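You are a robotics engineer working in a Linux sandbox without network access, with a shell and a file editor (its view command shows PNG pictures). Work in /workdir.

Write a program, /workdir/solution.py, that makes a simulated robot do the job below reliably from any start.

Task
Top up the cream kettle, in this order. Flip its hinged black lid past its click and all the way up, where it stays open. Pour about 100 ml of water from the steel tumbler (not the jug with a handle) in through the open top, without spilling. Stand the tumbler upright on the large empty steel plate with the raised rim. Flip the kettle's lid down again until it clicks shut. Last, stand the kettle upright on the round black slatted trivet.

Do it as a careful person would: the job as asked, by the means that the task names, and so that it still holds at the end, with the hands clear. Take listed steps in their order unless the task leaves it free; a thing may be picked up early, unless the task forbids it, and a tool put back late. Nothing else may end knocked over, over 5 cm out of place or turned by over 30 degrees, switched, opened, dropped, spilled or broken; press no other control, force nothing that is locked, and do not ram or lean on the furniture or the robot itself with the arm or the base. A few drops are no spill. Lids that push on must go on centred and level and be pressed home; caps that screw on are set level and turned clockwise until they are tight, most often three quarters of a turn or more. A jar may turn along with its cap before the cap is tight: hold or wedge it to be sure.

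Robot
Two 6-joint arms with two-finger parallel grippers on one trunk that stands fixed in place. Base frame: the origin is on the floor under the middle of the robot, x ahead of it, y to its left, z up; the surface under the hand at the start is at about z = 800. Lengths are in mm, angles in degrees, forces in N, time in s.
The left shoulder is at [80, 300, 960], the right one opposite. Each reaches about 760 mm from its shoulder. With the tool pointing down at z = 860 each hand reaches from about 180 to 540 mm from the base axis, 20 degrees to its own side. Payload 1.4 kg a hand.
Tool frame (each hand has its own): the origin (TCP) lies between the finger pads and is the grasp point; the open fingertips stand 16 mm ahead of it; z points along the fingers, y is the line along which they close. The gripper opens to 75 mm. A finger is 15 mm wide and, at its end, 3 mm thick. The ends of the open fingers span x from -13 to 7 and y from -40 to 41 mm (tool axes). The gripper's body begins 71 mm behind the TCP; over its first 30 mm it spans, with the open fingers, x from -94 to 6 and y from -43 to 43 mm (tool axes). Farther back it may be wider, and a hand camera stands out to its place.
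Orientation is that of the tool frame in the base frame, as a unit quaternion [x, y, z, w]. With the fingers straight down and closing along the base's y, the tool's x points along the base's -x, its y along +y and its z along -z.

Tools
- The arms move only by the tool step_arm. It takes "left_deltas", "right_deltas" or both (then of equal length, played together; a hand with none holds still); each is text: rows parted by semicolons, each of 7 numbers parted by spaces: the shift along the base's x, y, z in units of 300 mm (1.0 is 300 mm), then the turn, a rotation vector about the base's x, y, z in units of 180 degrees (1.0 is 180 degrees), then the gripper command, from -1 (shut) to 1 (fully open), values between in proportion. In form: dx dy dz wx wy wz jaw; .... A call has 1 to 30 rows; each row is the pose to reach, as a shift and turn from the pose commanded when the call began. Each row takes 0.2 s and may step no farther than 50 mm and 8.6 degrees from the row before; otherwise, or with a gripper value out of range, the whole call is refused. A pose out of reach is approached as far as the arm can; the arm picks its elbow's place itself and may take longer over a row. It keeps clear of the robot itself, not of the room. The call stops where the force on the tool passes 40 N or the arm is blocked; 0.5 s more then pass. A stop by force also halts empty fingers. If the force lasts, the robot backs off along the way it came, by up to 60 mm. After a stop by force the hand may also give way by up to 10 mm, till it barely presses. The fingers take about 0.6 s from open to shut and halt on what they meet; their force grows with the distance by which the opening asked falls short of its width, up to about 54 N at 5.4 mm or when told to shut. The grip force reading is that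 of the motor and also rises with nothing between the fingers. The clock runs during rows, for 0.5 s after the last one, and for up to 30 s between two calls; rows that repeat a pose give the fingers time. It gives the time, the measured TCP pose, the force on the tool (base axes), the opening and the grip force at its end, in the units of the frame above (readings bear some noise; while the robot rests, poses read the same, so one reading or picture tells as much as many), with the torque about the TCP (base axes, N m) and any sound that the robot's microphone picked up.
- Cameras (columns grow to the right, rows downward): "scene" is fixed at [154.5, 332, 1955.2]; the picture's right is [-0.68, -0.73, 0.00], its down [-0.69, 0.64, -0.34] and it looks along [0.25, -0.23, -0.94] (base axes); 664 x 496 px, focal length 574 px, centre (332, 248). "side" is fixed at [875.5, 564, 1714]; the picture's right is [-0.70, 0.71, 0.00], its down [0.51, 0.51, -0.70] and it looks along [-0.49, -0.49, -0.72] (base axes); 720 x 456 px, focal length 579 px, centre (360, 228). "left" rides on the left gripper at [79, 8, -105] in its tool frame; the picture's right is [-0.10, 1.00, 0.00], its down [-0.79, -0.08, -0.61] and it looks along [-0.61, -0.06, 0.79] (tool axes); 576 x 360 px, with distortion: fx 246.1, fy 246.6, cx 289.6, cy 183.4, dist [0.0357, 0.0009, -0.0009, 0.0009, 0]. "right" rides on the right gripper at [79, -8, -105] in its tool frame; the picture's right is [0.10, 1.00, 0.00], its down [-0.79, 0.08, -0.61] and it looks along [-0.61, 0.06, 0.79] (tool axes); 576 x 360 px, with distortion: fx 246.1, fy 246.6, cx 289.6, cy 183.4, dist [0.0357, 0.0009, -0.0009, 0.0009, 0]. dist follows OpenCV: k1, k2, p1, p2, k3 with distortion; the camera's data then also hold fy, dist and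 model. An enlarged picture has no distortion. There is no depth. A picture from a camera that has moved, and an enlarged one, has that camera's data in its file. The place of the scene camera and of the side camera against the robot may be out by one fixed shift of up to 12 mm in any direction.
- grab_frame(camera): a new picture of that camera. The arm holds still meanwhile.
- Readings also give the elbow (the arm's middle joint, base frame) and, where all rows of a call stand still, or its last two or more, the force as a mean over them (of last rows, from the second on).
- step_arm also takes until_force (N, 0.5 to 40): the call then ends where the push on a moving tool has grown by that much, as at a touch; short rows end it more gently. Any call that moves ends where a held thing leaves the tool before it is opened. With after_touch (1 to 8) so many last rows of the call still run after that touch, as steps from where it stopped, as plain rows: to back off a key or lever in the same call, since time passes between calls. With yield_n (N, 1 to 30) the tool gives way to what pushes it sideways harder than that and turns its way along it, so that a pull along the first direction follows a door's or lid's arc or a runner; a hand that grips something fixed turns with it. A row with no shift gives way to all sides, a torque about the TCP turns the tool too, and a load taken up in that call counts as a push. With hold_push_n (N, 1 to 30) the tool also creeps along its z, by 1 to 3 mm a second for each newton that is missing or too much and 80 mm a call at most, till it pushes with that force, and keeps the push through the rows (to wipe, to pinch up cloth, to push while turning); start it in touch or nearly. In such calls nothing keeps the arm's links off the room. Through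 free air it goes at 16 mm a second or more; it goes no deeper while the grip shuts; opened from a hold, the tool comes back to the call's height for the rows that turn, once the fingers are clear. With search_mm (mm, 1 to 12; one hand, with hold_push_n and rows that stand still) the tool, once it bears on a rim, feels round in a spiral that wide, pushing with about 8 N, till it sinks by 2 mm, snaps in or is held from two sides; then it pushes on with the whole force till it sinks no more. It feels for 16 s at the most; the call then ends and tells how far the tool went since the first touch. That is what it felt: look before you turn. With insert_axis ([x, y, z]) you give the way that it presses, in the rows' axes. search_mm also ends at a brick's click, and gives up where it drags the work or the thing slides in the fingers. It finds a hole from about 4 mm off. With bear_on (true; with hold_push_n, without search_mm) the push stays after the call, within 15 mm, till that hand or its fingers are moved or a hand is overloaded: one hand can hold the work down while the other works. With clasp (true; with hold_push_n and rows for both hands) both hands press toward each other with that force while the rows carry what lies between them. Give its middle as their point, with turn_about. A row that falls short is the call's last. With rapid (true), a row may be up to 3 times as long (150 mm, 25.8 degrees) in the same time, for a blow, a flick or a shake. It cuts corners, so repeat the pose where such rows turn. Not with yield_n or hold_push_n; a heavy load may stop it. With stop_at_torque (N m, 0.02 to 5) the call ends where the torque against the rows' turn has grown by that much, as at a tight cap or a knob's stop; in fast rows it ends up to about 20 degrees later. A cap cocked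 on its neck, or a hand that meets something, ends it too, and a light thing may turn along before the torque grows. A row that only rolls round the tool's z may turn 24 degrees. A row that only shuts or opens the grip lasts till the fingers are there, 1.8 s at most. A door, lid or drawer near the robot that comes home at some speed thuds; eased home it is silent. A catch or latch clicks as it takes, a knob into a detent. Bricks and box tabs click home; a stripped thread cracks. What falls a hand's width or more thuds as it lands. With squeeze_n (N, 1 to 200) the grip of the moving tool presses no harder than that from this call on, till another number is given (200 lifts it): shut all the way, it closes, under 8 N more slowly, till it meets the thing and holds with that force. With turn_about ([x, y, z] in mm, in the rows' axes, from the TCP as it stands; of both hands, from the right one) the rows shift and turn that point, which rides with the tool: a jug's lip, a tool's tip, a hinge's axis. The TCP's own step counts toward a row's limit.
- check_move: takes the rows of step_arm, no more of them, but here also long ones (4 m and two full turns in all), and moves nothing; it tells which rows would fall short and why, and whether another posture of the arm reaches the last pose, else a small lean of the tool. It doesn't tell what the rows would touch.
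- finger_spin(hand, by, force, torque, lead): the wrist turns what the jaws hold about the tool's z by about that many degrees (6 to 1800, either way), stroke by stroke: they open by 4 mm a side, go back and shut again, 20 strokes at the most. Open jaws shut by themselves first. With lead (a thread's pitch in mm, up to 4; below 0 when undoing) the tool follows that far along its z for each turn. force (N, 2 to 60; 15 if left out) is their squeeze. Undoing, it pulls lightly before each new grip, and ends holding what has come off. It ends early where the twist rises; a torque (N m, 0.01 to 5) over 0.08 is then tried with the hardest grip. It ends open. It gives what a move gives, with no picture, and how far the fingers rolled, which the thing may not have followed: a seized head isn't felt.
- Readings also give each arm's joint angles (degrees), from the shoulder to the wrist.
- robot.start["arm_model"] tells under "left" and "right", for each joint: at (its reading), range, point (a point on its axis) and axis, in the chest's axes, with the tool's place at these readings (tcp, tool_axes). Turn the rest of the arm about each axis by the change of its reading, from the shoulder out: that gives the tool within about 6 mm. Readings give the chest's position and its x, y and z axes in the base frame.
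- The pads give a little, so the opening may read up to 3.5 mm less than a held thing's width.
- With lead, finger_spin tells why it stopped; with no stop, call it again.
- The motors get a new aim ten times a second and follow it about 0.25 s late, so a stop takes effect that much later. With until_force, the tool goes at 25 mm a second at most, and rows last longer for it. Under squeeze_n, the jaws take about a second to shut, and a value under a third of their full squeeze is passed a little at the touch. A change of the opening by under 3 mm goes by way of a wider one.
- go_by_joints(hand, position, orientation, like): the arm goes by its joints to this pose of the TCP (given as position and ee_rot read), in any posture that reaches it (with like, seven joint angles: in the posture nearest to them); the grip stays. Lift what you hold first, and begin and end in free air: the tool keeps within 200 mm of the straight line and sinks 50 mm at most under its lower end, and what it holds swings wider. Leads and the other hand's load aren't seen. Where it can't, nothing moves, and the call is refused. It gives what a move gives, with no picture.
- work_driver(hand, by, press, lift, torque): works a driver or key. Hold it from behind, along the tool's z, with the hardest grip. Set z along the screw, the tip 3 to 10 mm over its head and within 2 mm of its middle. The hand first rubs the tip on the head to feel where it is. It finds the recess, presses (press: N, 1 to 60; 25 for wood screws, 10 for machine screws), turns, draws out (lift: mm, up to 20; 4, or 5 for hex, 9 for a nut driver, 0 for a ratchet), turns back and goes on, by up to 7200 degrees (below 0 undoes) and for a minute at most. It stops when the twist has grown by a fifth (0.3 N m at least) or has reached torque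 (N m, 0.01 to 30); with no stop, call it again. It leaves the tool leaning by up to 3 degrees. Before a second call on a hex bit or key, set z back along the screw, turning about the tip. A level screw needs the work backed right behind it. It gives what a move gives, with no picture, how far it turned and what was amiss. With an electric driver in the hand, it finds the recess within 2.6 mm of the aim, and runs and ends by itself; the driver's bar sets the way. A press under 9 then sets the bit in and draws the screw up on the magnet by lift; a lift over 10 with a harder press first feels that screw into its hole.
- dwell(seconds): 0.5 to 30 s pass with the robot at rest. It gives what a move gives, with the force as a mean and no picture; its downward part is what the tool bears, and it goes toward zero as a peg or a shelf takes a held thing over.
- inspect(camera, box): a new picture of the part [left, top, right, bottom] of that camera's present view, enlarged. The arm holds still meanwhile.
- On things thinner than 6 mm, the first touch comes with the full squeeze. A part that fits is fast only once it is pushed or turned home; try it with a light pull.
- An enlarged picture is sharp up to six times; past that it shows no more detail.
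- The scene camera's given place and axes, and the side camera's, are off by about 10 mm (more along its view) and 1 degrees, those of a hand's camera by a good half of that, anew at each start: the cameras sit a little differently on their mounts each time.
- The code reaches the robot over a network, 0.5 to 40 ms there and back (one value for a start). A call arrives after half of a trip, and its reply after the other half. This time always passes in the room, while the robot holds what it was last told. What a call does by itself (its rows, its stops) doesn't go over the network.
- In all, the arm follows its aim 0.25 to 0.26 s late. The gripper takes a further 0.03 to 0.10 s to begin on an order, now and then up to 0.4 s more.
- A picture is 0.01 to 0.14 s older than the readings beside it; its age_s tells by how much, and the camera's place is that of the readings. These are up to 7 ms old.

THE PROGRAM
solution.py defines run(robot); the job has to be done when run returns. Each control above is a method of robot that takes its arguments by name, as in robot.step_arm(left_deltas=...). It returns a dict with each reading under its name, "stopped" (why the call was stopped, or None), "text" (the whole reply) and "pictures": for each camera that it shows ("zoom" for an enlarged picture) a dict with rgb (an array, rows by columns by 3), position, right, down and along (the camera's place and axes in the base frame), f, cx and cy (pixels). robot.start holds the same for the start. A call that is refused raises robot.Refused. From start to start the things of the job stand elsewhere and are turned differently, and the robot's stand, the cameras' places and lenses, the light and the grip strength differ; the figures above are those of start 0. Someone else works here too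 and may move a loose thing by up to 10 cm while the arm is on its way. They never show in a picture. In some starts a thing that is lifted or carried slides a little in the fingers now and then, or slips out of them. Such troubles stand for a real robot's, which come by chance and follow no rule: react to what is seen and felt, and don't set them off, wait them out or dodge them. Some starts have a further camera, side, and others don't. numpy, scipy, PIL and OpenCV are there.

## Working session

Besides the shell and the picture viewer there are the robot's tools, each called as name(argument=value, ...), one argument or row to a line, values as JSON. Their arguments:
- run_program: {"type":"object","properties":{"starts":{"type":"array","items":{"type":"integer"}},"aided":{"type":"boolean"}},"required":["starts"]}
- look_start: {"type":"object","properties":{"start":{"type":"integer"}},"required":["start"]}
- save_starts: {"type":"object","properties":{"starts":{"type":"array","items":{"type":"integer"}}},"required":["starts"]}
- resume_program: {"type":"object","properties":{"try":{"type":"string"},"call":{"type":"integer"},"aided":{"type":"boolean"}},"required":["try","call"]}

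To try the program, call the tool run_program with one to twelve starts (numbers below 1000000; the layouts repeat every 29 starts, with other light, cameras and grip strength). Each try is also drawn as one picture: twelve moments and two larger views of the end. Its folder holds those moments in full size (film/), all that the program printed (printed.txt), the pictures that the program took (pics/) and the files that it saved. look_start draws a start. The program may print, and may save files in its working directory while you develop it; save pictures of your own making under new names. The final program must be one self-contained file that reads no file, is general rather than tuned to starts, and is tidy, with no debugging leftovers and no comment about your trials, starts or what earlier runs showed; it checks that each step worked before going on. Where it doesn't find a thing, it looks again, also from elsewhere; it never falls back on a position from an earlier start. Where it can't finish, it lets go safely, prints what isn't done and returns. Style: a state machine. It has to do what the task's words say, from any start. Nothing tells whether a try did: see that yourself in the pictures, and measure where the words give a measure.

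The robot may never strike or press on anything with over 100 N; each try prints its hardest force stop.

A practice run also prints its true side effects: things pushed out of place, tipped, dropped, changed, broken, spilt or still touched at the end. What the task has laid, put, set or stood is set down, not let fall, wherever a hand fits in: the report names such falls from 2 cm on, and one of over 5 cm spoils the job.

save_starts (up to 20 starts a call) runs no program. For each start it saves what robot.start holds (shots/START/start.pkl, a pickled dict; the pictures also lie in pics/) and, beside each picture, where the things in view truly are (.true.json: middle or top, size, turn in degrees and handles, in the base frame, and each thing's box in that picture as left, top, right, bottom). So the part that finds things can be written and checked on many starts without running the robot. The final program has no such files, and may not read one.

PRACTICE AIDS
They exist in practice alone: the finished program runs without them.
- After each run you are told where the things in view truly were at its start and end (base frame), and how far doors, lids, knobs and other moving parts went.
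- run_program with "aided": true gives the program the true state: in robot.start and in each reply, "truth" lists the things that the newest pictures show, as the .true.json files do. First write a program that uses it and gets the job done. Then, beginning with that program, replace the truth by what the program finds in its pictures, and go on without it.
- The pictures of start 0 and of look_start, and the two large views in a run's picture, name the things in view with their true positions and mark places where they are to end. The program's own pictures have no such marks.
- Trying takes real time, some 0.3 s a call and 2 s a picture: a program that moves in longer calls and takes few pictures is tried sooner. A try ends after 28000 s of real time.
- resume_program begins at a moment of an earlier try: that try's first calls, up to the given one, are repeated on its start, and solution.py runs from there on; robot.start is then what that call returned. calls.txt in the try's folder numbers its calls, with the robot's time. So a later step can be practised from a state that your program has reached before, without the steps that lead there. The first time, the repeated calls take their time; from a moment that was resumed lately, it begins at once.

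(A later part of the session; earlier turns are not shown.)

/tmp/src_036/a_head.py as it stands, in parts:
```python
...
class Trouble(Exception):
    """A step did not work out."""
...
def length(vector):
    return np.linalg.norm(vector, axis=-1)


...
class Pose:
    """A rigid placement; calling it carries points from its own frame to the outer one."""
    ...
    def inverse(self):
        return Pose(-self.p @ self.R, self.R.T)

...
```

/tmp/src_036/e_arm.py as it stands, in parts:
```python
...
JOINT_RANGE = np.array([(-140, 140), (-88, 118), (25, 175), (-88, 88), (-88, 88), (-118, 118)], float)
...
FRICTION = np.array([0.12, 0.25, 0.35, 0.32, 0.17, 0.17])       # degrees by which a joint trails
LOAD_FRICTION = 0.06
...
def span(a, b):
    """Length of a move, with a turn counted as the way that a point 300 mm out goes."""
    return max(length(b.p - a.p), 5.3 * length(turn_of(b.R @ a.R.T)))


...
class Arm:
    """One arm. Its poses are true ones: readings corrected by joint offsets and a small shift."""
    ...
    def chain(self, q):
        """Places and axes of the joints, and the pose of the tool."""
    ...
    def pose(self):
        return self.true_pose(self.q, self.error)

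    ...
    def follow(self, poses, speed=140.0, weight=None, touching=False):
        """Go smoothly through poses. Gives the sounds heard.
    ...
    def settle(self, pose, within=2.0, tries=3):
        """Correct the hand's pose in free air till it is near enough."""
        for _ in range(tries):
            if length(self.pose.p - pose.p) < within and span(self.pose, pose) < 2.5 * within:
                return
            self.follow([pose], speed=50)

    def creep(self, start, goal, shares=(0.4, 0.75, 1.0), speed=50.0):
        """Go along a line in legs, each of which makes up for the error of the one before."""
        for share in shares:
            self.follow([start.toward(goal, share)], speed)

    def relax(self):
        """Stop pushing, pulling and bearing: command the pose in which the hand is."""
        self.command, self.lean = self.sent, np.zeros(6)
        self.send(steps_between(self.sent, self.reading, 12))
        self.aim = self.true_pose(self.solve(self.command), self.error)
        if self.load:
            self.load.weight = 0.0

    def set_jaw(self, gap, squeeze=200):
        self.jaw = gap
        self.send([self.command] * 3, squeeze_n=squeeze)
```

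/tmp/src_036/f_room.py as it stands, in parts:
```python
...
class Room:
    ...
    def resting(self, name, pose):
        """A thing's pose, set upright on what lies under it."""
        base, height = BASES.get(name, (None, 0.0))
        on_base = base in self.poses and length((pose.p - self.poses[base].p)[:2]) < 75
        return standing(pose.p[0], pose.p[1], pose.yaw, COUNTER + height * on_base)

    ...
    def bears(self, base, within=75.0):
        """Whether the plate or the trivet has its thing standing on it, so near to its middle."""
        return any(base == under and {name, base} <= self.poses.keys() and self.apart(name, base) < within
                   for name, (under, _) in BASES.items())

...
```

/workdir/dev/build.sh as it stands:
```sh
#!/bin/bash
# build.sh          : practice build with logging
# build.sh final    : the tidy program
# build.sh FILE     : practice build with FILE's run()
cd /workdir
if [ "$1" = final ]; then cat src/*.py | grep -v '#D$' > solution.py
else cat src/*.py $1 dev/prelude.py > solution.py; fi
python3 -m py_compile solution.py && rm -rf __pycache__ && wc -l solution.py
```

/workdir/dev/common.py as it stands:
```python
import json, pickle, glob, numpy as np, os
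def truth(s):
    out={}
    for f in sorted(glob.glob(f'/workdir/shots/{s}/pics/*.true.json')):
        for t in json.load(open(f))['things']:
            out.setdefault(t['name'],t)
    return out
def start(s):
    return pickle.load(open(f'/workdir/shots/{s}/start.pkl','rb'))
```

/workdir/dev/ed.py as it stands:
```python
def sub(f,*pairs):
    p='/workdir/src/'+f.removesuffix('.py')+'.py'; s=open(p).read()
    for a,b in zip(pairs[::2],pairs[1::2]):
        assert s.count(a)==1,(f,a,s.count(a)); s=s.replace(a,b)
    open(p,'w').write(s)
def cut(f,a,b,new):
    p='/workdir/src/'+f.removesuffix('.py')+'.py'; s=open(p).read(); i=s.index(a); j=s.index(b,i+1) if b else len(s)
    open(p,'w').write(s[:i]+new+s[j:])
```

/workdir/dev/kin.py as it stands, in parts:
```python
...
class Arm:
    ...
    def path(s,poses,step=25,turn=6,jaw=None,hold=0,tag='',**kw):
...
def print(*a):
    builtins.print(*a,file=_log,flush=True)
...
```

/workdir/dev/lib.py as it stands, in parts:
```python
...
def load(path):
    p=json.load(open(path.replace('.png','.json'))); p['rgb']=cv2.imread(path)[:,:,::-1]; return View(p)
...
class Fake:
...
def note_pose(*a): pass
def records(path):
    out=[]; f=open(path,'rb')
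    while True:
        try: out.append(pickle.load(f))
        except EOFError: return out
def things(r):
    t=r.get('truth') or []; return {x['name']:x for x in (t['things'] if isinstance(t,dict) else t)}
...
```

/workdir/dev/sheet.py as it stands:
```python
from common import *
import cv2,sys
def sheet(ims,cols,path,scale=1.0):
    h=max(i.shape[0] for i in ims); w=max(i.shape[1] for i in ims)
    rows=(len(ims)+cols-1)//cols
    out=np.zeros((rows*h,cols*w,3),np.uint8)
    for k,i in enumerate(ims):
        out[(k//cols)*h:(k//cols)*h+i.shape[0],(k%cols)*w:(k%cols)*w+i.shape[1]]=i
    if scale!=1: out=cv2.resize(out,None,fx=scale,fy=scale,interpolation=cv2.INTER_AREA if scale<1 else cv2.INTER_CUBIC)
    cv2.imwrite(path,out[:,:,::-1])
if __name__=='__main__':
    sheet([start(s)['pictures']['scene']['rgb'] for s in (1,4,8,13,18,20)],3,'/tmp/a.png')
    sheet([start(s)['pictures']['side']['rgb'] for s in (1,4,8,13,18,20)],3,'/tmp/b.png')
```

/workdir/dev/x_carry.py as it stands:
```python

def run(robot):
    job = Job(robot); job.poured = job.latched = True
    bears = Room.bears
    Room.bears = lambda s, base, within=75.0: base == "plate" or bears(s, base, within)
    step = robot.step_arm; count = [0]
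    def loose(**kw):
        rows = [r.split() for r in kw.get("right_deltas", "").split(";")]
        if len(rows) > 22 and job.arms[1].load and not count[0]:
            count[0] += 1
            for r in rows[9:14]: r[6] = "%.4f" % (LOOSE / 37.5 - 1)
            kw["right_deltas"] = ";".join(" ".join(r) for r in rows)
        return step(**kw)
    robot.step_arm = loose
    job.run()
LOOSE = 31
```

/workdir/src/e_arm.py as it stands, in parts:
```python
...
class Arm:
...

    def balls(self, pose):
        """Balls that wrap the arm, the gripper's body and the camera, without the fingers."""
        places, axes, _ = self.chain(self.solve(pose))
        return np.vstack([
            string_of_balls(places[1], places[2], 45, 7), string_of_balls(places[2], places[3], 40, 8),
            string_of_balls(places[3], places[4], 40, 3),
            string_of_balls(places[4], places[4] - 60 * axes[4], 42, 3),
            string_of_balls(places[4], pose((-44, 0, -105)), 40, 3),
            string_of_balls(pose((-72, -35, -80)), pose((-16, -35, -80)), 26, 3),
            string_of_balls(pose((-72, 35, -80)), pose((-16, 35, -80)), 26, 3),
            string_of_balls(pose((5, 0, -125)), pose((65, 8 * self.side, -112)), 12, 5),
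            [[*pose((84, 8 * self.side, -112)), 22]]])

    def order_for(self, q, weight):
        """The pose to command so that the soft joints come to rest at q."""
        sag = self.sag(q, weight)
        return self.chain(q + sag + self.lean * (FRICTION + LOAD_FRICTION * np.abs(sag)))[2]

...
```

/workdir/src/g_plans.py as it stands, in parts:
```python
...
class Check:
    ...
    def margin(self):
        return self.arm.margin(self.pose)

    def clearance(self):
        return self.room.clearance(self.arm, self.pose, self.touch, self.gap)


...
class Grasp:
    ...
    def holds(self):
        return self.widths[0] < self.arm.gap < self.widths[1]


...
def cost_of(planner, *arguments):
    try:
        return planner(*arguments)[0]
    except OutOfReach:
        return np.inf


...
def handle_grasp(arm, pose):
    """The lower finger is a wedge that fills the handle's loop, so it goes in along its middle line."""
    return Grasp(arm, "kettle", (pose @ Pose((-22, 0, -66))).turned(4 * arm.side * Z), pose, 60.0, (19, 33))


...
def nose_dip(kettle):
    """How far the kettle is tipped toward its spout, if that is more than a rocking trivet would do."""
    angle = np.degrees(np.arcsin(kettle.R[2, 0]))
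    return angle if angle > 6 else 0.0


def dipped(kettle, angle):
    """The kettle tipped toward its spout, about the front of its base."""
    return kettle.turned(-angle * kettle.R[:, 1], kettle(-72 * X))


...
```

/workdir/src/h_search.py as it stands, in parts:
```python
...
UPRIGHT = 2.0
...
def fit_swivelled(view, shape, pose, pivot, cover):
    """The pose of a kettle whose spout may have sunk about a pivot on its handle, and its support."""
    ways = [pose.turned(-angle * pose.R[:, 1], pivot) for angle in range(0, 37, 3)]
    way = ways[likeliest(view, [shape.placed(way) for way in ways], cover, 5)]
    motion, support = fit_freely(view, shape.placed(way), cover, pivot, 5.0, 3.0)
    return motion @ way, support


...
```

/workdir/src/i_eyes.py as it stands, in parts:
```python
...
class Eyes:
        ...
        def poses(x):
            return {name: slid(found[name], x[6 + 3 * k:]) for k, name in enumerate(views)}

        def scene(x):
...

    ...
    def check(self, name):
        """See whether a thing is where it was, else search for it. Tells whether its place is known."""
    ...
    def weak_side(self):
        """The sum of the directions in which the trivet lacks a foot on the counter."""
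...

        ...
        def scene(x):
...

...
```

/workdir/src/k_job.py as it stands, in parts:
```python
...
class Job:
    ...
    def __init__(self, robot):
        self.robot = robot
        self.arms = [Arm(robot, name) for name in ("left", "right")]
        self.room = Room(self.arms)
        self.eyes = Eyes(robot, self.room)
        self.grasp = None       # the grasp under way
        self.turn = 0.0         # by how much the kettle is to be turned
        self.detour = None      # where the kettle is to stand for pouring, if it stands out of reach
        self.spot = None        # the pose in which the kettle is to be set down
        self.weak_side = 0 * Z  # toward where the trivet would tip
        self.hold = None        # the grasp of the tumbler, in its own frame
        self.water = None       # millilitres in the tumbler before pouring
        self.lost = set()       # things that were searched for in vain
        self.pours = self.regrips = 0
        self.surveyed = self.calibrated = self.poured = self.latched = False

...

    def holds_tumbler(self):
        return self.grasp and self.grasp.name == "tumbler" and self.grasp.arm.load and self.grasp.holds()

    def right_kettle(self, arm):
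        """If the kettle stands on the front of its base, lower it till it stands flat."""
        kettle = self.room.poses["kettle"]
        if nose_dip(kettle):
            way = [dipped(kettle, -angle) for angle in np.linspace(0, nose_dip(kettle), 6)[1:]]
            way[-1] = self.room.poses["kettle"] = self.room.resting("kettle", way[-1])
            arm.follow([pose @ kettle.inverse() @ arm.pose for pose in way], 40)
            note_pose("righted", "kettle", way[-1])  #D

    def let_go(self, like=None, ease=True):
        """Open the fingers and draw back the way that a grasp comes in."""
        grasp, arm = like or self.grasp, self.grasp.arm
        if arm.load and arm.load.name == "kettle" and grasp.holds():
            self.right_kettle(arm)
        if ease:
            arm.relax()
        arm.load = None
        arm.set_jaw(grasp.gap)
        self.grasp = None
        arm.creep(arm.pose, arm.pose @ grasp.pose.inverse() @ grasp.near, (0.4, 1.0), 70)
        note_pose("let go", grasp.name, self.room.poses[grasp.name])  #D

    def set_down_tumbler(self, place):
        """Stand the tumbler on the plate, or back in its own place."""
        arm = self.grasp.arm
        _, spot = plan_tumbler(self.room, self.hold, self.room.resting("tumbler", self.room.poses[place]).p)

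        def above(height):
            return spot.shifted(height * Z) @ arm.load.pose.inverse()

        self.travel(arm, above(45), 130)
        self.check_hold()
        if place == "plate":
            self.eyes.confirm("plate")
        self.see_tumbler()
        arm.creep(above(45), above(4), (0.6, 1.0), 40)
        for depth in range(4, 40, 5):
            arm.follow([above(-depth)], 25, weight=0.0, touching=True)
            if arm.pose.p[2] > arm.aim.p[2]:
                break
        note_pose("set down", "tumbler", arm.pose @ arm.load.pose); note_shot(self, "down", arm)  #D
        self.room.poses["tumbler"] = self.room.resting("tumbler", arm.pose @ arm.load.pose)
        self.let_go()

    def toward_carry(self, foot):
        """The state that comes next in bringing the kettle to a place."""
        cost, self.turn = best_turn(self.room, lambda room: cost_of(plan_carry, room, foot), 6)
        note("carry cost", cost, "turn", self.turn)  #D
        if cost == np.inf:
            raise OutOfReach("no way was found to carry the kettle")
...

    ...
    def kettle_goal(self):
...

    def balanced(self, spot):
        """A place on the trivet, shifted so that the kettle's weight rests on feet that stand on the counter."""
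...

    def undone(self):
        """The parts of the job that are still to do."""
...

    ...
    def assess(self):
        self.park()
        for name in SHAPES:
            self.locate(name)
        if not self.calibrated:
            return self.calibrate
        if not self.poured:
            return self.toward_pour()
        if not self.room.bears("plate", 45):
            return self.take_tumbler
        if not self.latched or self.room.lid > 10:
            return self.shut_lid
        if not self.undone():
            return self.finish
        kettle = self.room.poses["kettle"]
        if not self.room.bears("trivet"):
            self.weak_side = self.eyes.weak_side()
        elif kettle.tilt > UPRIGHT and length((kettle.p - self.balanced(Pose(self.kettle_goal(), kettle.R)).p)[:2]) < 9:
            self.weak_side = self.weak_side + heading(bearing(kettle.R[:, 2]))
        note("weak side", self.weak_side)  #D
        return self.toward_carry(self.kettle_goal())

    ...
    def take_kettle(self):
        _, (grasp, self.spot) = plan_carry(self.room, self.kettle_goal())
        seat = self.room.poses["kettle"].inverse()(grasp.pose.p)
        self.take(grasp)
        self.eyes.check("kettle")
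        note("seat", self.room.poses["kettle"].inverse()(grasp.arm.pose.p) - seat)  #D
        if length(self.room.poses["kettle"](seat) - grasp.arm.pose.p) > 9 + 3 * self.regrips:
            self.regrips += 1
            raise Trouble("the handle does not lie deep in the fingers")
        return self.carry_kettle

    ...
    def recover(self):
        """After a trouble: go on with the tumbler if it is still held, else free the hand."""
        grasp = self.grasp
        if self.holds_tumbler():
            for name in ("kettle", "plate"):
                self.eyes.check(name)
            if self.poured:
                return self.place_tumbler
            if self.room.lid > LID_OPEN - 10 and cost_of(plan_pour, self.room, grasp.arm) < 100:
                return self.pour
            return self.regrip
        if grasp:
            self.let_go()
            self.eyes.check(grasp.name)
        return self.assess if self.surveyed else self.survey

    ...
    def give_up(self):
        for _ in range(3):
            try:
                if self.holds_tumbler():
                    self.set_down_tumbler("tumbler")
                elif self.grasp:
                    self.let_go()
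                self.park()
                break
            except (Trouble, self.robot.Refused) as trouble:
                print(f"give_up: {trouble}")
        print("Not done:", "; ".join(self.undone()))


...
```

```bash
cd /workdir/dev && cat > /tmp/e3.py <<'EOF'
from ed import *
cut('k_job','    def right_kettle(self, arm):','    def set_down_tumbler','''    def let_go(self, like=None, ease=True):
        """Open the fingers and draw back the way that a grasp comes in."""
        grasp, arm = like or self.grasp, self.grasp.arm
        if ease:
            arm.relax()
        arm.load = None
        arm.set_jaw(grasp.gap)
        self.grasp = None
        arm.creep(arm.pose, arm.reachable(arm.pose @ grasp.pose.inverse() @ grasp.near), (0.4, 1.0), 70)
        note_pose("let go", grasp.name, self.room.poses[grasp.name])  #D

    def leave_handle(self):
        """Take the lower finger out of the handle's loop. On the way it lowers a kettle that stands tipped."""
        arm, room = self.grasp.arm, self.room
        arm.relax()
        arm.load = None
        for _ in range(3):
            dip = nose_dip(room.poses["kettle"])
            flat = room.resting("kettle", dipped(room.poses["kettle"], -dip)) if dip else room.poses["kettle"]
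            self.grasp = handle_grasp(arm, arm.reachable(flat @ self.seat))
            if span(arm.pose, self.grasp.pose) > 22:
                arm.set_jaw(42)
                arm.follow([arm.reachable(Pose(dipped(flat, angle)(self.seat.p), self.grasp.pose.R))
                            for angle in np.linspace(dip, 0, 4)[1:]], 45)
                arm.settle(self.grasp.pose, 5.0, 1)
                note_pose("righted", "kettle", flat)  #D
            room.poses["kettle"] = flat
            self.let_go(ease=False)
            if not self.eyes.check("kettle") or room.clearance(arm, arm.pose) > 6:
                return
        raise Trouble("the hand is not clear of the kettle")

    def free_hand(self):
        name = self.grasp.name
        if self.carries("kettle"):
            self.leave_handle()
        else:
            self.let_go()
            self.eyes.check(name)

''')
sub('k_job','''    def holds_tumbler(self):
        return self.grasp and self.grasp.name == "tumbler" and self.grasp.arm.load and self.grasp.holds()
''','''    def carries(self, name):
        return self.grasp and self.grasp.name == name and self.grasp.arm.load and self.grasp.holds()
''','''        grasp = self.grasp
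        if self.holds_tumbler():''','''        if self.carries("tumbler"):''','''cost_of(plan_pour, self.room, grasp.arm)''','''cost_of(plan_pour, self.room, self.grasp.arm)''',
'''        if grasp:
            self.let_go()
            self.eyes.check(grasp.name)
''','''        if self.grasp:
            self.free_hand()
''','''                if self.holds_tumbler():''','''                if self.carries("tumbler"):''','''                elif self.grasp:
                    self.let_go()''','''                elif self.grasp:
                    self.free_hand()''','''        self.detour = None
        self.let_go()
''','''        self.detour = None
        self.leave_handle()
''','''        seat = self.room.poses["kettle"].inverse()(grasp.pose.p)''','''        self.seat = self.room.poses["kettle"].inverse() @ grasp.pose''',
'''grasp.arm.pose.p) - seat)''','''grasp.arm.pose.p) - self.seat.p)''','''self.room.poses["kettle"](seat)''','''self.room.poses["kettle"](self.seat.p)''',
'''        self.weak_side = 0 * Z  # toward''','''        self.seat = None        # the hand's pose on the handle, in the kettle's frame
        self.weak_side = 0 * Z  # toward''')
sub('e_arm','''    def balls(self, pose):''','''    def reachable(self, pose):
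        """A pose, turned about the vertical by as little as brings it within the joints' range."""
        turned = (pose.turned(angle * Z) for angle in sorted(range(-24, 25, 3), key=abs))
        return next((other for other in turned if self.margin(other) > 1), pose)

    def balls(self, pose):''','''        return self.chain(q + sag + self.lean * (FRICTION + LOAD_FRICTION * np.abs(sag)))[2]''',
'''        return self.chain(np.clip(q + sag + self.lean * (FRICTION + LOAD_FRICTION * np.abs(sag)), *JOINT_RANGE.T))[2]''')
EOF
./py /tmp/e3.py; cat > /tmp/t3.py <<'EOF'
from lib import *
st=start(0); print([j['range'] for j in st['arm_model']['right']['joints']] if 'joints' in st['arm_model']['right'] else st['arm_model']['right'])
print(Arm(Fake(st),'right').q)
EOF
./py /tmp/t3.py | cut -c1-900; sed -i 's/^LOOSE = 31/LOOSE = 39/' x_carry.py; ./build.sh dev/x_carry.py
```

```text
{'at': [-0.27, 26.79, 0.0, 93.37, 60.22, 89.58, -0.23], 'range': [[-148.0, 173.0], [-88.0, 118.0], [0.0, 0.0], [2.0, 175.0], [-88.0, 88.0], [2.0, 178.0], [-118.0, 118.0]], 'point': [[60.0, -300.0, -40.9], [80.0, -300.1, 0.0], [80.0, -300.1, 0.0], [199.0, -300.6, 235.7], [441.0, -301.8, 164.5], [480.0, -302.0, 90.2], [440.2, -301.6, 55.2]], 'axis': [[0.0, 0.0, 1.0], [0.0048, 1.0, 0.0], [0.0, 0.0, 0.0], [0.0048, 1.0, 0.0], [0.0048, 1.0, 0.0], [-1.0, 0.0048, 0.0066], [-0.0065, 0.0074, -1.0]], 'slides': [False, False, False, False, False, False, False], 'tcp': [395.4, -300.6, -75.5], 'tool_axes': [[-1.0, 0.0008, 0.0065], [0.0009, 1.0, 0.0074], [-0.0065, 0.0074, -1.0]]}
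[-0.3 26.9 93.2 60.4 -0.3 -0.3]
2085 solution.py
```

```bash
cd /workdir/dev && cat > /tmp/e4.py <<'EOF'
from ed import *
sub('e_arm','''        return self.chain(np.clip(q + sag + self.lean * (FRICTION + LOAD_FRICTION * np.abs(sag)), *JOINT_RANGE.T))[2]''',
'''        ahead = q + sag + self.lean * (FRICTION + LOAD_FRICTION * np.abs(sag))
        return self.chain(np.clip(ahead, JOINT_RANGE[:, 0] + 0.5, JOINT_RANGE[:, 1] - 0.5))[2]''')
EOF
./py /tmp/e4.py; ./build.sh dev/x_carry.py
```

```text
2086 solution.py
```

run_program(
  starts=[110,27],
  aided=true,
)

```text
start 110: the program ran to its end; ended at 165 s after 90 calls; force stops 0; side effects: none; picture: runs/043_start110/film.png
truly, at the start (base frame, mm): kettle lid middle [467.0, 0.0, 999.0], turned to -0.0 degrees (shut 0.0, open 82.0); steel tumbler middle [561.0, 188.0, 848.0], turned 34.0 degrees; kettle middle [494.0, 7.0, 898.0], turned 14.0 degrees; rimmed steel plate middle [500.0, 373.0, 811.0], turned 179.0 degrees; trivet middle [519.0, -261.0, 809.0], turned 2.0 degrees; kettle switch middle [542.0, -81.0, 822.0], turned to -0.0 degrees (shut 0.0, open 14.0); kitchen scale tare button middle [679.0, -320.0, 819.0], slid to -0.0 (shut 0.0, open 2.0); spoon middle [682.0, 295.0, 809.0], turned -88.0 degrees; noodle saucepan middle [749.0, 382.0, 846.0], turned -87.0 degrees; kitchen scale middle [765.0, -265.0, 809.0], turned -90.0 degrees; school tiffin box lid middle [735.0, 125.0, 852.0], turned -90.0 degrees; school tiffin box middle [735.0, 125.0, 828.0], turned -90.0 degrees; fork middle [798.0, 265.0, 811.0], turned -90.0 degrees; checked dish cloth middle [764.0, -57.0, 802.0], its own corners [[660.0, 45.0, 804.0], [662.0, -161.0, 801.0], [869.0, -157.0, 801.0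], [865.0, 45.0, 801.0]], 100% lying open
truly, at the end (base frame, mm): kettle lid middle [511.0, -250.0, 1017.0], turned to -0.0 degrees (shut 0.0, open 82.0); steel tumbler middle [561.0, 188.0, 848.0], turned 34.0 degrees; kettle middle [527.0, -273.0, 916.0], turned -55.0 degrees; rimmed steel plate middle [500.0, 373.0, 811.0], turned 179.0 degrees; trivet middle [519.0, -261.0, 809.0], turned 2.0 degrees; kettle switch middle [462.0, -349.0, 840.0], turned to 0.0 degrees (shut 0.0, open 14.0)
truly, parts that move: kettle lid turns from 0 (shut) to 82 (open) degrees: -0 at the start, -0 to 0.6 on the way, -0 at the end; kettle switch turns from 0 (shut) to 14 (open) degrees: -0 at the start, -0 to -0 on the way, 0 at the end; kitchen scale tare button slides from 0 (shut) to 2 (open) mm: -0 at the start, -0 to -0 on the way, -0 at the end; blender speed dial turns from 0 (shut) to 120 (open) degrees: 0 at the start, 0 to 0 on the way, 0 at the end; blender drive turns from 0 (shut) to 180 (open) degrees: 0 at the start, 0 to 0 on the way, 0 at the end
The kettle is topped up and stands on the trivet; the tumbler stands on the plate.

start 27: the program ran to its end; ended at 212 s after 112 calls; force stops 0; side effects: none; picture: runs/043_start27/film.png
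truly, at the start (base frame, mm): kettle lid middle [531.0, -103.0, 999.0], turned to -0.0 degrees (shut 0.0, open 82.0); steel tumbler middle [516.0, 119.0, 848.0], turned 55.0 degrees; kettle middle [534.0, -75.0, 898.0], turned 84.0 degrees; rimmed steel plate middle [565.0, 338.0, 811.0], turned -87.0 degrees; trivet middle [558.0, -338.0, 809.0], turned 78.0 degrees; kettle switch middle [633.0, -61.0, 822.0], turned to -0.0 degrees (shut 0.0, open 14.0); kitchen scale tare button middle [729.0, -370.0, 819.0], slid to -0.0 (shut 0.0, open 2.0); spoon middle [732.0, 245.0, 809.0], turned -88.0 degrees; noodle saucepan middle [799.0, 332.0, 846.0], turned -87.0 degrees; kitchen scale middle [815.0, -315.0, 809.0], turned -90.0 degrees
truly, at the end (base frame, mm): kettle lid middle [592.0, -344.0, 1017.0], turned to -0.0 degrees (shut 0.0, open 82.0); steel tumbler middle [516.0, 119.0, 848.0], turned 55.0 degrees; kettle middle [565.0, -351.0, 916.0], turned -164.0 degrees; rimmed steel plate middle [565.0, 338.0, 811.0], turned -87.0 degrees; trivet middle [558.0, -338.0, 809.0], turned 78.0 degrees; kettle switch middle [516.0, -264.0, 840.0], turned to 0.0 degrees (shut 0.0, open 14.0)
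truly, parts that move: kettle lid turns from 0 (shut) to 82 (open) degrees: -0 at the start, -0 to 0.2 on the way, -0 at the end; kettle switch turns from 0 (shut) to 14 (open) degrees: -0 at the start, -0 to -0 on the way, 0 at the end; kitchen scale tare button slides from 0 (shut) to 2 (open) mm: -0 at the start, -0 to -0 on the way, -0 at the end; blender speed dial turns from 0 (shut) to 120 (open) degrees: 0 at the start, 0 to 0 on the way, 0 at the end
The kettle is topped up and stands on the trivet; the tumbler stands on the plate.
```

```bash
cd /workdir; dev/kl 043
```

```text
# /workdir/runs/043_start110
[56 96s] plan carry the kettle right 92 margin 13 clear 11
[66 121s] seat [-1.5 0.8 0.3]
[67 121s] miss [ 46.8 -255.8 18. ] dip 0.0
[70 132s] hop kettle [ 536.1 -254.9 863.8 -63.2 4.8] gap 28.7 TRUE [ 558.2 -300.8 816. -64. 22. -0. ]
[71 132s] swivel kettle [ 558.2 -302. 842.5 -64. 21.5] sup 0.96 TRUE [ 558.2 -300.8 816. -64. 22. -0. ]
[72 132s] miss [-44.5 50.4 1.9] dip 21.46
[75 143s] hop kettle [ 508.9 -249.1 845.7 -62. 19.6] gap 28.2 TRUE [ 508.2 -259.2 813. -60. 22. -0. ]
[76 143s] swivel kettle [ 506.9 -257.3 848.3 -59.5 21.8] sup 0.96 TRUE [ 508.2 -259.2 813. -60. 22. -0. ]
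[77 143s] miss [ 7.6 6.2 -3.7] dip 21.69
[81 151s] righted kettle [ 508.5 -262.3 818. -60.4 0. ] TRUE [ 508.2 -247.5 818. -54. 0. -0. ]
[84 155s] let go kettle [ 508.5 -262.3 818. -60.4 0. ] TRUE [ 509.4 -248.5 818. -55. 0. -0. ]
# /workdir/runs/043_start27
[74 129s] plan carry the kettle right 93 margin 9 clear 28
[83 157s] seat [-0.8 -0.7 0.6]
[84 157s] miss [ 36.2 -229.4 18. ] dip 0.0
[87 168s] hop kettle [ 603. -323.2 911.6 -172.8 15.4] gap 27.4 TRUE [ 452.4 -332.4 805. -158. 41. -0. ]
[88 168s] swivel kettle [ 475.9 -344.4 863.5 -167.3 31.7] sup 0.69 TRUE [ 452.4 -332.4 805. -158. 41. -0. ]
[89 168s] miss [95.2 21.1 -8.1] dip 31.41
[92 179s] hop kettle [ 573.1 -327.2 865.1 -173.1 30.1] gap 27.4 TRUE [ 550. -311.4 802. -163. 41. -0. ]
[93 179s] swivel kettle [ 544.1 -303.6 883.4 -166. 41.6] sup 0.89 TRUE [ 550. -311.4 802. -163. 41. -0. ]
[94 179s] miss [ 35.4 -31.4 -20.2] dip 39.84
[97 188s] hop kettle [ 580.1 -325.5 878.2 -172.4 38. ] gap 27.1 TRUE [ 586.4 -335.2 813. -169. 37. -0. ]
[98 188s] swivel kettle [ 585.9 -333.4 865.8 -169. 37. ] sup 0.94 TRUE [ 586.4 -335.2 813. -169. 37. -0. ]
[99 188s] miss [-9.9 5.9 -4.5] dip 36.93
[103 199s] righted kettle [ 571.4 -334.6 818. -170.3 0. ] TRUE [ 600. -339.7 818. -161. 0. -0. ]
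[106 203s] let go kettle [ 571.4 -334.6 818. -170.3 0. ] TRUE [ 594.6 -342.7 818. -164. 0. -0. ]
```

```bash
cd /workdir && cat > /tmp/e5.py <<'EOF'
from ed import *
sub('h_search','range(0, 37, 3)','range(0, 49, 3)')
sub('k_job','''        if not self.undone():
            return self.finish
        kettle = self.room.poses["kettle"]
        if not self.room.bears("trivet"):
            self.weak_side = self.eyes.weak_side()
        elif kettle.tilt > UPRIGHT and length((kettle.p - self.balanced(Pose(self.kettle_goal(), kettle.R)).p)[:2]) < 9:
''','''        kettle, goal = self.room.poses["kettle"], self.kettle_goal()
        miss = length((kettle.p - self.balanced(Pose(goal, kettle.R)).p)[:2])
        if not self.undone() and (miss < 22 or cost_of(plan_carry, self.room, goal) > 150):
            return self.finish
        if not self.room.bears("trivet"):
            self.weak_side = self.eyes.weak_side()
        elif kettle.tilt > UPRIGHT and miss < 9:
''','''        return self.toward_carry(self.kettle_goal())''','''        return self.toward_carry(goal)''')
EOF
cd dev; ./py /tmp/e5.py; cd ..; dev/lg 042 "\] (water|hold|see_load|tilted|work cost|set down|plan reach)" 135
```

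```text
## 042_start107
[35 63s] work cost 237.94 turn 168 207.91 [ 572.1 -157.4 800. ]
[53 121s] work cost 234.56 turn 120 208.01 [ 575. -150.9 800. ]
[71 177s] work cost 231.42 turn 60 208.06 [ 570.8 -146. 800. ]
[89 233s] work cost 207.82 turn 0 208.06 [ 570. -145.5 800. ]
[109 296s] water 64.5 0.99 162.14
[109 296s] hold 36.0
[109 296s] plan reach the tumbler's place left 2 margin 23 clear 50
[120 316s] see_load tumbler [655.6 69. 842.5 -13.7 2.2] slide 1.89 sup 0.8 gap 8.7 TRUE [ 653. 66. 844. -119. 1.]
[123 321s] see_load tumbler [ 614.4 -59.3 1015. -15.8 30.8] slide 3.69 sup 0.74 gap 8.7 TRUE [ 588. -75. 984. -113. 33.]
[126 329s] tilted tumbler [ 672.2 -84. 1042.6 -37.1 67.9] 33.35 67.44 TRUE [ 628. -106. 991. -90. 70.]
[131 335s] see_load tumbler [580.6 259.9 856.8 -3.8 2.6] slide 2.0 sup 0.72 gap 8.4 TRUE [ 579. 258. 857. -109. 5.]
[135 342s] set down tumbler [583.2 260.2 799.8 -4.9 0.4] TRUE [ 584. 257. 803. -110. 3.]
[143 351s] water 24.5 1.0 48.78
## 042_start110
[35 62s] work cost 108.74 turn -84 82.64 [464.1 78.6 800. ]
[53 122s] work cost 85.25 turn 0 83.41 [466.7 77.9 800. ]
[72 186s] water 63.5 0.98 158.93
[72 186s] hold 75.0
[72 186s] plan reach the tumbler's place left 43 margin 16 clear 9
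[84 214s] see_load tumbler [559.1 187.4 841. -5. 1.1] slide 0.99 sup 0.95 gap 63.8 TRUE [558. 188. 840. 33. 0.]
[87 218s] see_load tumbler [ 532. 83.9 1026.7 -21.2 34.8] slide 1.44 sup 0.86 gap 63.8 TRUE [511. 65. 996. 17. 34.]
[90 226s] tilted tumbler [ 544.7 97.9 1028.4 -34.2 67.5] 34.28 68.11 TRUE [510. 66. 980. -3. 67.]
[95 233s] see_load tumbler [499.9 370.9 848.3 17.2 1.3] slide 0.61 sup 0.93 gap 63.6 TRUE [500. 370. 848. 55. 1.]
[98 238s] set down tumbler [500.1 372.5 802.9 17.5 0.1] TRUE [500. 371. 804. 56. 0.]
[107 253s] water 30.5 1.0 63.89
## 042_start114
[35 62s] work cost 132.1 turn 192 73.85 [531.1 -25.6 800. ]
[53 120s] work cost 118.3 turn 132 74.11 [528.7 -19. 800. ]
[71 177s] work cost 102.92 turn 48 73.5 [522.1 -53.7 800. ]
[89 232s] work cost 80.63 turn 0 73.41 [520.5 -55.8 800. ]
[108 295s] water 65.5 0.99 165.37
[108 295s] hold 75.0
[108 295s] plan reach the tumbler's place left 28 margin 20 clear 10
[121 322s] see_load tumbler [517.3 124.1 824.5 -13.5 4.8] slide 14.33 sup 0.97 gap 66.5 TRUE [515. 121. 819. 56. 7.]
[123 324s] see_load tumbler [516.1 116.8 846.1 -13.6 0.3] slide 14.38 sup 0.97 gap 66.5 TRUE [514. 116. 845. 56. 2.]
[126 330s] set down tumbler [514.1 120.5 799.4 -13.4 0.4] TRUE [513. 120. 799. 56. 2.]
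[138 342s] water 65.5 1.0 165.37
[138 342s] hold 75.0
[138 342s] plan reach the tumbler's place left 26 margin 20 clear 11
[151 369s] see_load tumbler [511.1 123.4 838.2 -13.6 1.1] slide 1.22 sup 0.96 gap 63.7 TRUE [509. 122. 837. 56. 1.]
[154 374s] see_load tumbler [ 582.3 -23.5 1039.2 -24.9 33.1] slide 0.66 sup 0.96 gap 63.7 TRUE [ 555. -31. 1008. 54. 33.]
[157 382s] tilted tumbler [ 641. -57.2 1028. -46.3 66.3] 32.4 66.78 TRUE [595. -66. 975. 72. 66.]
[162 389s] see_load tumbler [566.1 337.9 851.5 12.4 1.1] slide 1.02 sup 0.97 gap 63.7 TRUE [565. 335. 852. 82. 0.]
[165 394s] set down tumbler [564.2 338.8 802.4 12.6 0.3] TRUE [564. 337. 804. 82. 1.]
[174 409s] water 32.5 0.99 69.07
## 042_start88
[35 62s] work cost 206.23 turn 0 58.69 [542.2 -83.4 800. ]
[96 200s] work cost 83.05 turn 48 58.8 [540.6 -85.5 800. ]
[114 256s] work cost 58.71 turn 0 inf None
[133 319s] water 65.0 0.99 163.75
[133 319s] hold 75.0
[133 319s] plan reach the tumbler's place left 16 margin 15 clear 34
[146 348s] see_load tumbler [570.8 60.4 837. -16.9 0.6] slide 0.49 sup 0.89 gap 63.7 TRUE [571. 65. 834. 28. 1.]
[149 356s] see_load tumbler [ 591.4 0.5 1039.5 -23.5 33.1] slide 0.71 sup 0.93 gap 63.7 TRUE [ 564. -4. 1014. 28. 33.]
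[152 364s] tilted tumbler [ 648.2 -22.7 1025.1 -43.8 66.7] 32.87 67.11 TRUE [606. -36. 983. 30. 67.]
[157 371s] see_load tumbler [541.2 329.4 847. 3. 0.4] slide 0.86 sup 0.94 gap 63.4 TRUE [542. 330. 848. 48. 0.]
[160 376s] set down tumbler [542.5 329. 801.6 3.8 0.4] TRUE [542. 332. 804. 49. 0.]
[169 390s] water 31.0 0.89 65.18
## 042_start89
[35 62s] work cost 89.32 turn 84 62.72 [446.5 -5.2 800. ]
[54 124s] work cost 63.98 turn 0 inf None
[73 186s] water 63.5 1.0 158.93
[73 186s] hold 75.0
[73 186s] plan reach the tumbler's place left 26 margin 29 clear 10
[84 209s] see_load tumbler [391.4 164.2 842.5 -14. 1.8] slide 1.26 sup 0.96 gap 63.0 TRUE [391. 167. 840. -9. 2.]
[87 215s] see_load tumbler [ 551.1 20.3 1033.1 -25.5 34.1] slide 1.04 sup 0.92 gap 63.0 TRUE [ 523. 10. 1000. -20. 34.]
[90 222s] tilted tumbler [ 568.5 29.5 1018.8 -42.4 67. ] 34.28 68.11 TRUE [526. 8. 965. -39. 66.]
[95 229s] see_load tumbler [445.9 372.3 848.2 10.5 0.4] slide 0.8 sup 0.94 gap 62.8 TRUE [445. 372. 847. 16. 1.]
[98 234s] set down tumbler [448. 373.1 802.7 10.8 0.2] TRUE [447. 374. 804. 16. 1.]
[107 249s] water 32.0 1.0 67.77
## 042_start92
[35 62s] work cost 136.14 turn 108 42.52 [511.5 -88.5 800. ]
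[78 172s] work cost 66.28 turn 36 inf None
[96 228s] work cost 44.26 turn 0 inf None
[115 290s] water 65.0 1.0 163.75
[115 290s] hold 75.0
[115 290s] plan reach the tumbler's place left 5 margin 20 clear 20
[127 315s] see_load tumbler [496.1 63.6 841.4 -28.4 0.2] slide 1.18 sup 0.92 gap 64.0 TRUE [495. 64. 839. -20. 1.]
[130 321s] see_load tumbler [ 565.1 -15.4 1037.4 -26.3 32.3] slide 0.82 sup 0.94 gap 64.0 TRUE [ 538. -23. 1008. -17. 32.]
[133 329s] tilted tumbler [ 625. -43.7 1026.1 -46.9 66.8] 32.87 67.11 TRUE [580. -59. 973. -40. 66.]
[138 336s] see_load tumbler [498.9 309.4 847.1 1.3 0.5] slide 0.89 sup 0.94 gap 63.6 TRUE [498. 308. 848. 10. 0.]
[141 341s] set down tumbler [499.5 310.1 801.3 1.6 0.6] TRUE [498. 309. 804. 9. 1.]
[150 355s] water 31.5 0.98 66.47
## 042_start95
[35 62s] work cost 119.92 turn 192 68.51 [467.2 -23.6 800. ]
[54 123s] work cost 100.88 turn 96 68.23 [467.2 -13.8 800. ]
[73 182s] work cost 73.45 turn 0 inf None
[92 245s] water 65.0 1.0 163.75
[92 245s] hold 75.0
[92 245s] plan reach the tumbler's place left 30 margin 21 clear 10
[104 273s] see_load tumbler [518.5 109.2 839.2 -14.3 1.2] slide 1.71 sup 0.95 gap 62.4 TRUE [518. 111. 838. -91. 1.]
[107 278s] see_load tumbler [ 568.6 -21.1 1045.5 -26.3 34.6] slide 1.44 sup 0.94 gap 62.4 TRUE [ 539. -25. 1016. -95. 34.]
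[110 287s] tilted tumbler [ 629.3 -56.8 1013.7 -45.7 65.3] 32.87 67.11 TRUE [584. -64. 967. -88. 64.]
[115 294s] see_load tumbler [466.6 318.9 847.5 11. 1.2] slide 1.1 sup 0.94 gap 62.3 TRUE [468. 318. 848. -66. 1.]
[119 300s] set down tumbler [464.8 323.1 798.8 11.2 0.2] TRUE [467. 319. 803. -64. 2.]
[128 315s] water 35.0 0.93 75.65
## 042_start97
[35 64s] work cost 120.7 turn 0 48.66 [541.6 -30.5 800. ]
[115 248s] work cost 71.96 turn 36 inf None
[134 306s] work cost 50.18 turn 0 inf None
[153 369s] water 65.0 0.99 163.75
[153 369s] hold 75.0
[153 369s] plan reach the tumbler's place left 6 margin 26 clear 15
[165 394s] see_load tumbler [495.6 165.4 847.8 -17.4 1. ] slide 0.74 sup 0.92 gap 62.4 TRUE [493. 165. 845. -68. 1.]
[168 399s] see_load tumbler [ 584.2 43.1 1026.3 -20.9 32.3] slide 0.5 sup 0.89 gap 62.4 TRUE [ 556. 34. 1001. -66. 32.]
[171 407s] tilted tumbler [ 642.1 17.9 1029.1 -41.8 66.6] 32.87 67.11 TRUE [597. 2. 987. -67. 67.]
[176 413s] see_load tumbler [569.8 345.8 852.4 13. 0.2] slide 0.67 sup 0.95 gap 62.4 TRUE [566. 343. 850. -38. 0.]
[179 419s] set down tumbler [567.2 344.4 804.9 13.2 0.5] TRUE [564. 344. 804. -37. 1.]
[188 433s] water 32.0 0.98 67.77
```

```bash
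cd /workdir/dev && cat > /tmp/t4.py <<'EOF'
from lib import *
import re
side=[]
for r in sorted(os.listdir('/workdir/runs')):
    if r<'020' or not os.path.exists(f'/workdir/runs/{r}/replies.pkl'): continue
    R=records(f'/workdir/runs/{r}/replies.pkl'); last={}; hand={}
    if not os.path.exists(f'/workdir/runs/{r}/pics/000_side.png'): side.append(r)
    for n,c,kw,rep in R:
        if 'left_position' in rep:
            for k,p in last.items(): hand[k]=min(hand.get(k,1e9),*(length(np.array(rep[h+'_position'])-p) for h in('left','right')))
        for k,t in things(rep).items():
            p=np.array(t['centre'],float) if 'centre' in t else None
            if p is None or 'kettle ' in k: continue
            if k in last and length(p-last[k])>12 and hand.get(k,1e9)>(170 if k=='kettle' else 70): print(r,n,k,last[k],p,round(hand[k]))
            last[k]=p
print('no side:',side)
W=[]
for r in sorted(os.listdir('/workdir/runs')):
    if r[:3] in('035','036'):
        w=[float(l.split()[-1]) for l in open(f'/workdir/runs/{r}/log.txt') if '] water' in l]
        if len(w)>1: W.append(w[0]-w[-1])
print(np.array(W))
EOF
./py /tmp/t4.py | cut -c1-400
```

```text
no side: ['020_start24', '021_start24', '022_start24', '025_start0', '030_start9', '031_start9', '034_start8']
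[ 82.8  90.8 103.7 103.9 106.2 101.1 103.  102.8  98.2 103.7 105.   97.3 101.8   4.8  98.6 106.2]
```

```bash
cd /workdir && grep -H TROUBLE runs/0[2-4]*/log.txt | sed -E 's/runs\///; s/\/log.txt:\[[^]]*\]//' | sort | uniq -c | cut -c1-120
```

```text
      1 024_start0 TROUBLE the kettle does not show
      1 024_start1 TROUBLE the kettle has been moved
      9 024_start1 TROUBLE the kettle is not between the fingers
     11 026_start17 TROUBLE the kettle has been moved
     11 026_start4 TROUBLE the kettle has been moved
      1 026_start8 TROUBLE the kettle is not between the fingers
      1 026_start9 TROUBLE the left arm was stopped: stopped in row 1 (left hand): the held thing left the tool; the com
      1 026_start9 TROUBLE the tumbler is not between the fingers
      1 028_start17 TROUBLE the kettle is not where it was
      1 028_start8 TROUBLE the left arm was stopped: stopped in row 14 (left hand): the held thing left the tool; the co
     10 028_start8 TROUBLE the tumbler is not found standing anywhere
      2 029_start28 TROUBLE the tumbler is not found standing anywhere
      1 029_start8 TROUBLE the tumbler is not between the fingers
      1 029_start9 TROUBLE the tumbler is not seen in the hand
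      1 035_start10 TROUBLE the left arm was stopped: stopped in row 8 (left hand): the held thing left the tool; the co
     11 035_start20 TROUBLE the kettle is not where it was
      1 035_start5 TROUBLE the kettle is not where it was
      1 035_start8 TROUBLE the left arm was stopped: stopped in row 9 (left hand): the held thing left the tool; the com
      1 036_start61 TROUBLE the left arm was stopped: stopped in row 9 (left hand): the held thing left the tool; the co
     10 036_start61 TROUBLE the tumbler is not found standing anywhere
     11 036_start80 TROUBLE the tumbler is not found standing anywhere
      1 037_start80 TROUBLE the kettle does not show
     10 037_start80 TROUBLE the kettle is not found standing anywhere
     11 042_start110 TROUBLE the kettle is not found standing anywhere
```

```bash
cd /workdir && ls runs/036_start80 | grep -v "^f[0-9]" | tr '\n' ' '; grep -rhi "spill" runs/*/printed.txt runs/*/calls.txt 2>/dev/null | head -5; cat src/j_water.py; python3 - <<'EOF'
import json,glob
t=json.load(open(glob.glob('/workdir/shots/0/pics/*scene.true.json')[0]))
t=t['things'] if isinstance(t,dict) else t
print([x for x in t if 'tumbler' in x['name']])
EOF
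```

```text
calls.txt film film.png log.txt moves.pkl pics printed.txt replies.pkl solution.py # ---------------------------------------------------------------- water

PORTION = 100.0


def water_volume(level, tilt=0.0):
    """Millilitres in the tumbler when, so tilted, the water stands at a level on its low side."""
    z = np.arange(3.25, TUMBLER_HEIGHT, 0.5)
    r = inner_radius(z)
    reach = (inner_radius(level) + (z - level) / max(np.tan(np.radians(tilt)), 0.007)) / r
    angle = np.arccos(np.clip(reach, -1, 1))
    return np.sum(r ** 2 * (angle - np.sin(angle) * np.cos(angle))) * 0.5 / 1000


def tumbler_weight(volume):
    return 0.8 + volume / 100


def inner_radius(z):
    return np.interp(z, (4, 95), (26.0, 35.1))


def tilt_keeping(volume):
    """The tilt at which so much water just stays in the tumbler."""
    tilts = np.arange(88.0, 0, -2)
    return np.interp(volume, [water_volume(TUMBLER_HEIGHT, tilt) for tilt in tilts], tilts)


def water_level(view, tumbler):
    """The level at which the pale water most clearly ends at the wall, and how clearly (1 at most)."""
    levels = np.arange(8, 90, 0.5)
    rings = tumbler(circles(np.c_[inner_radius(levels), levels], 180))
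    to_rim = (tumbler.p[2] + TUMBLER_HEIGHT - rings[..., 2:]) / (view.pose.p[2] - rings[..., 2:])
    shown = length((rings + to_rim * (view.pose.p - rings) - tumbler.p)[..., :2]) < 34
    uv = view.project(rings)
    outward = (sample(view.slope, uv)[..., 2::3] * unit(uv - uv.mean(1, keepdims=True))).sum(2)
    clearness = (np.tanh(-outward / view.grain) * shown).sum(1) / np.maximum(shown.sum(1), 30)
    clearness = ndimage.gaussian_filter1d(clearness, 1.0)
    note("levels", [(float(levels[i]), round(float(clearness[i]), 2)) for i in np.argsort(-clearness) if clearness[i] == clearness[max(i - 5, 0):i + 6].max()][:4])  #D
    return levels[clearness.argmax()], clearness.max()


[{'name': 'steel tumbler', 'centre': [428.0, 131.0, 848.0], 'size': [78.0, 76.0, 96.0], 'yaw': 92.0, 'tilt': 0, 'foot_top_z': [800.0, 896.0], 'box': [285, 250, 326, 295]}]
```

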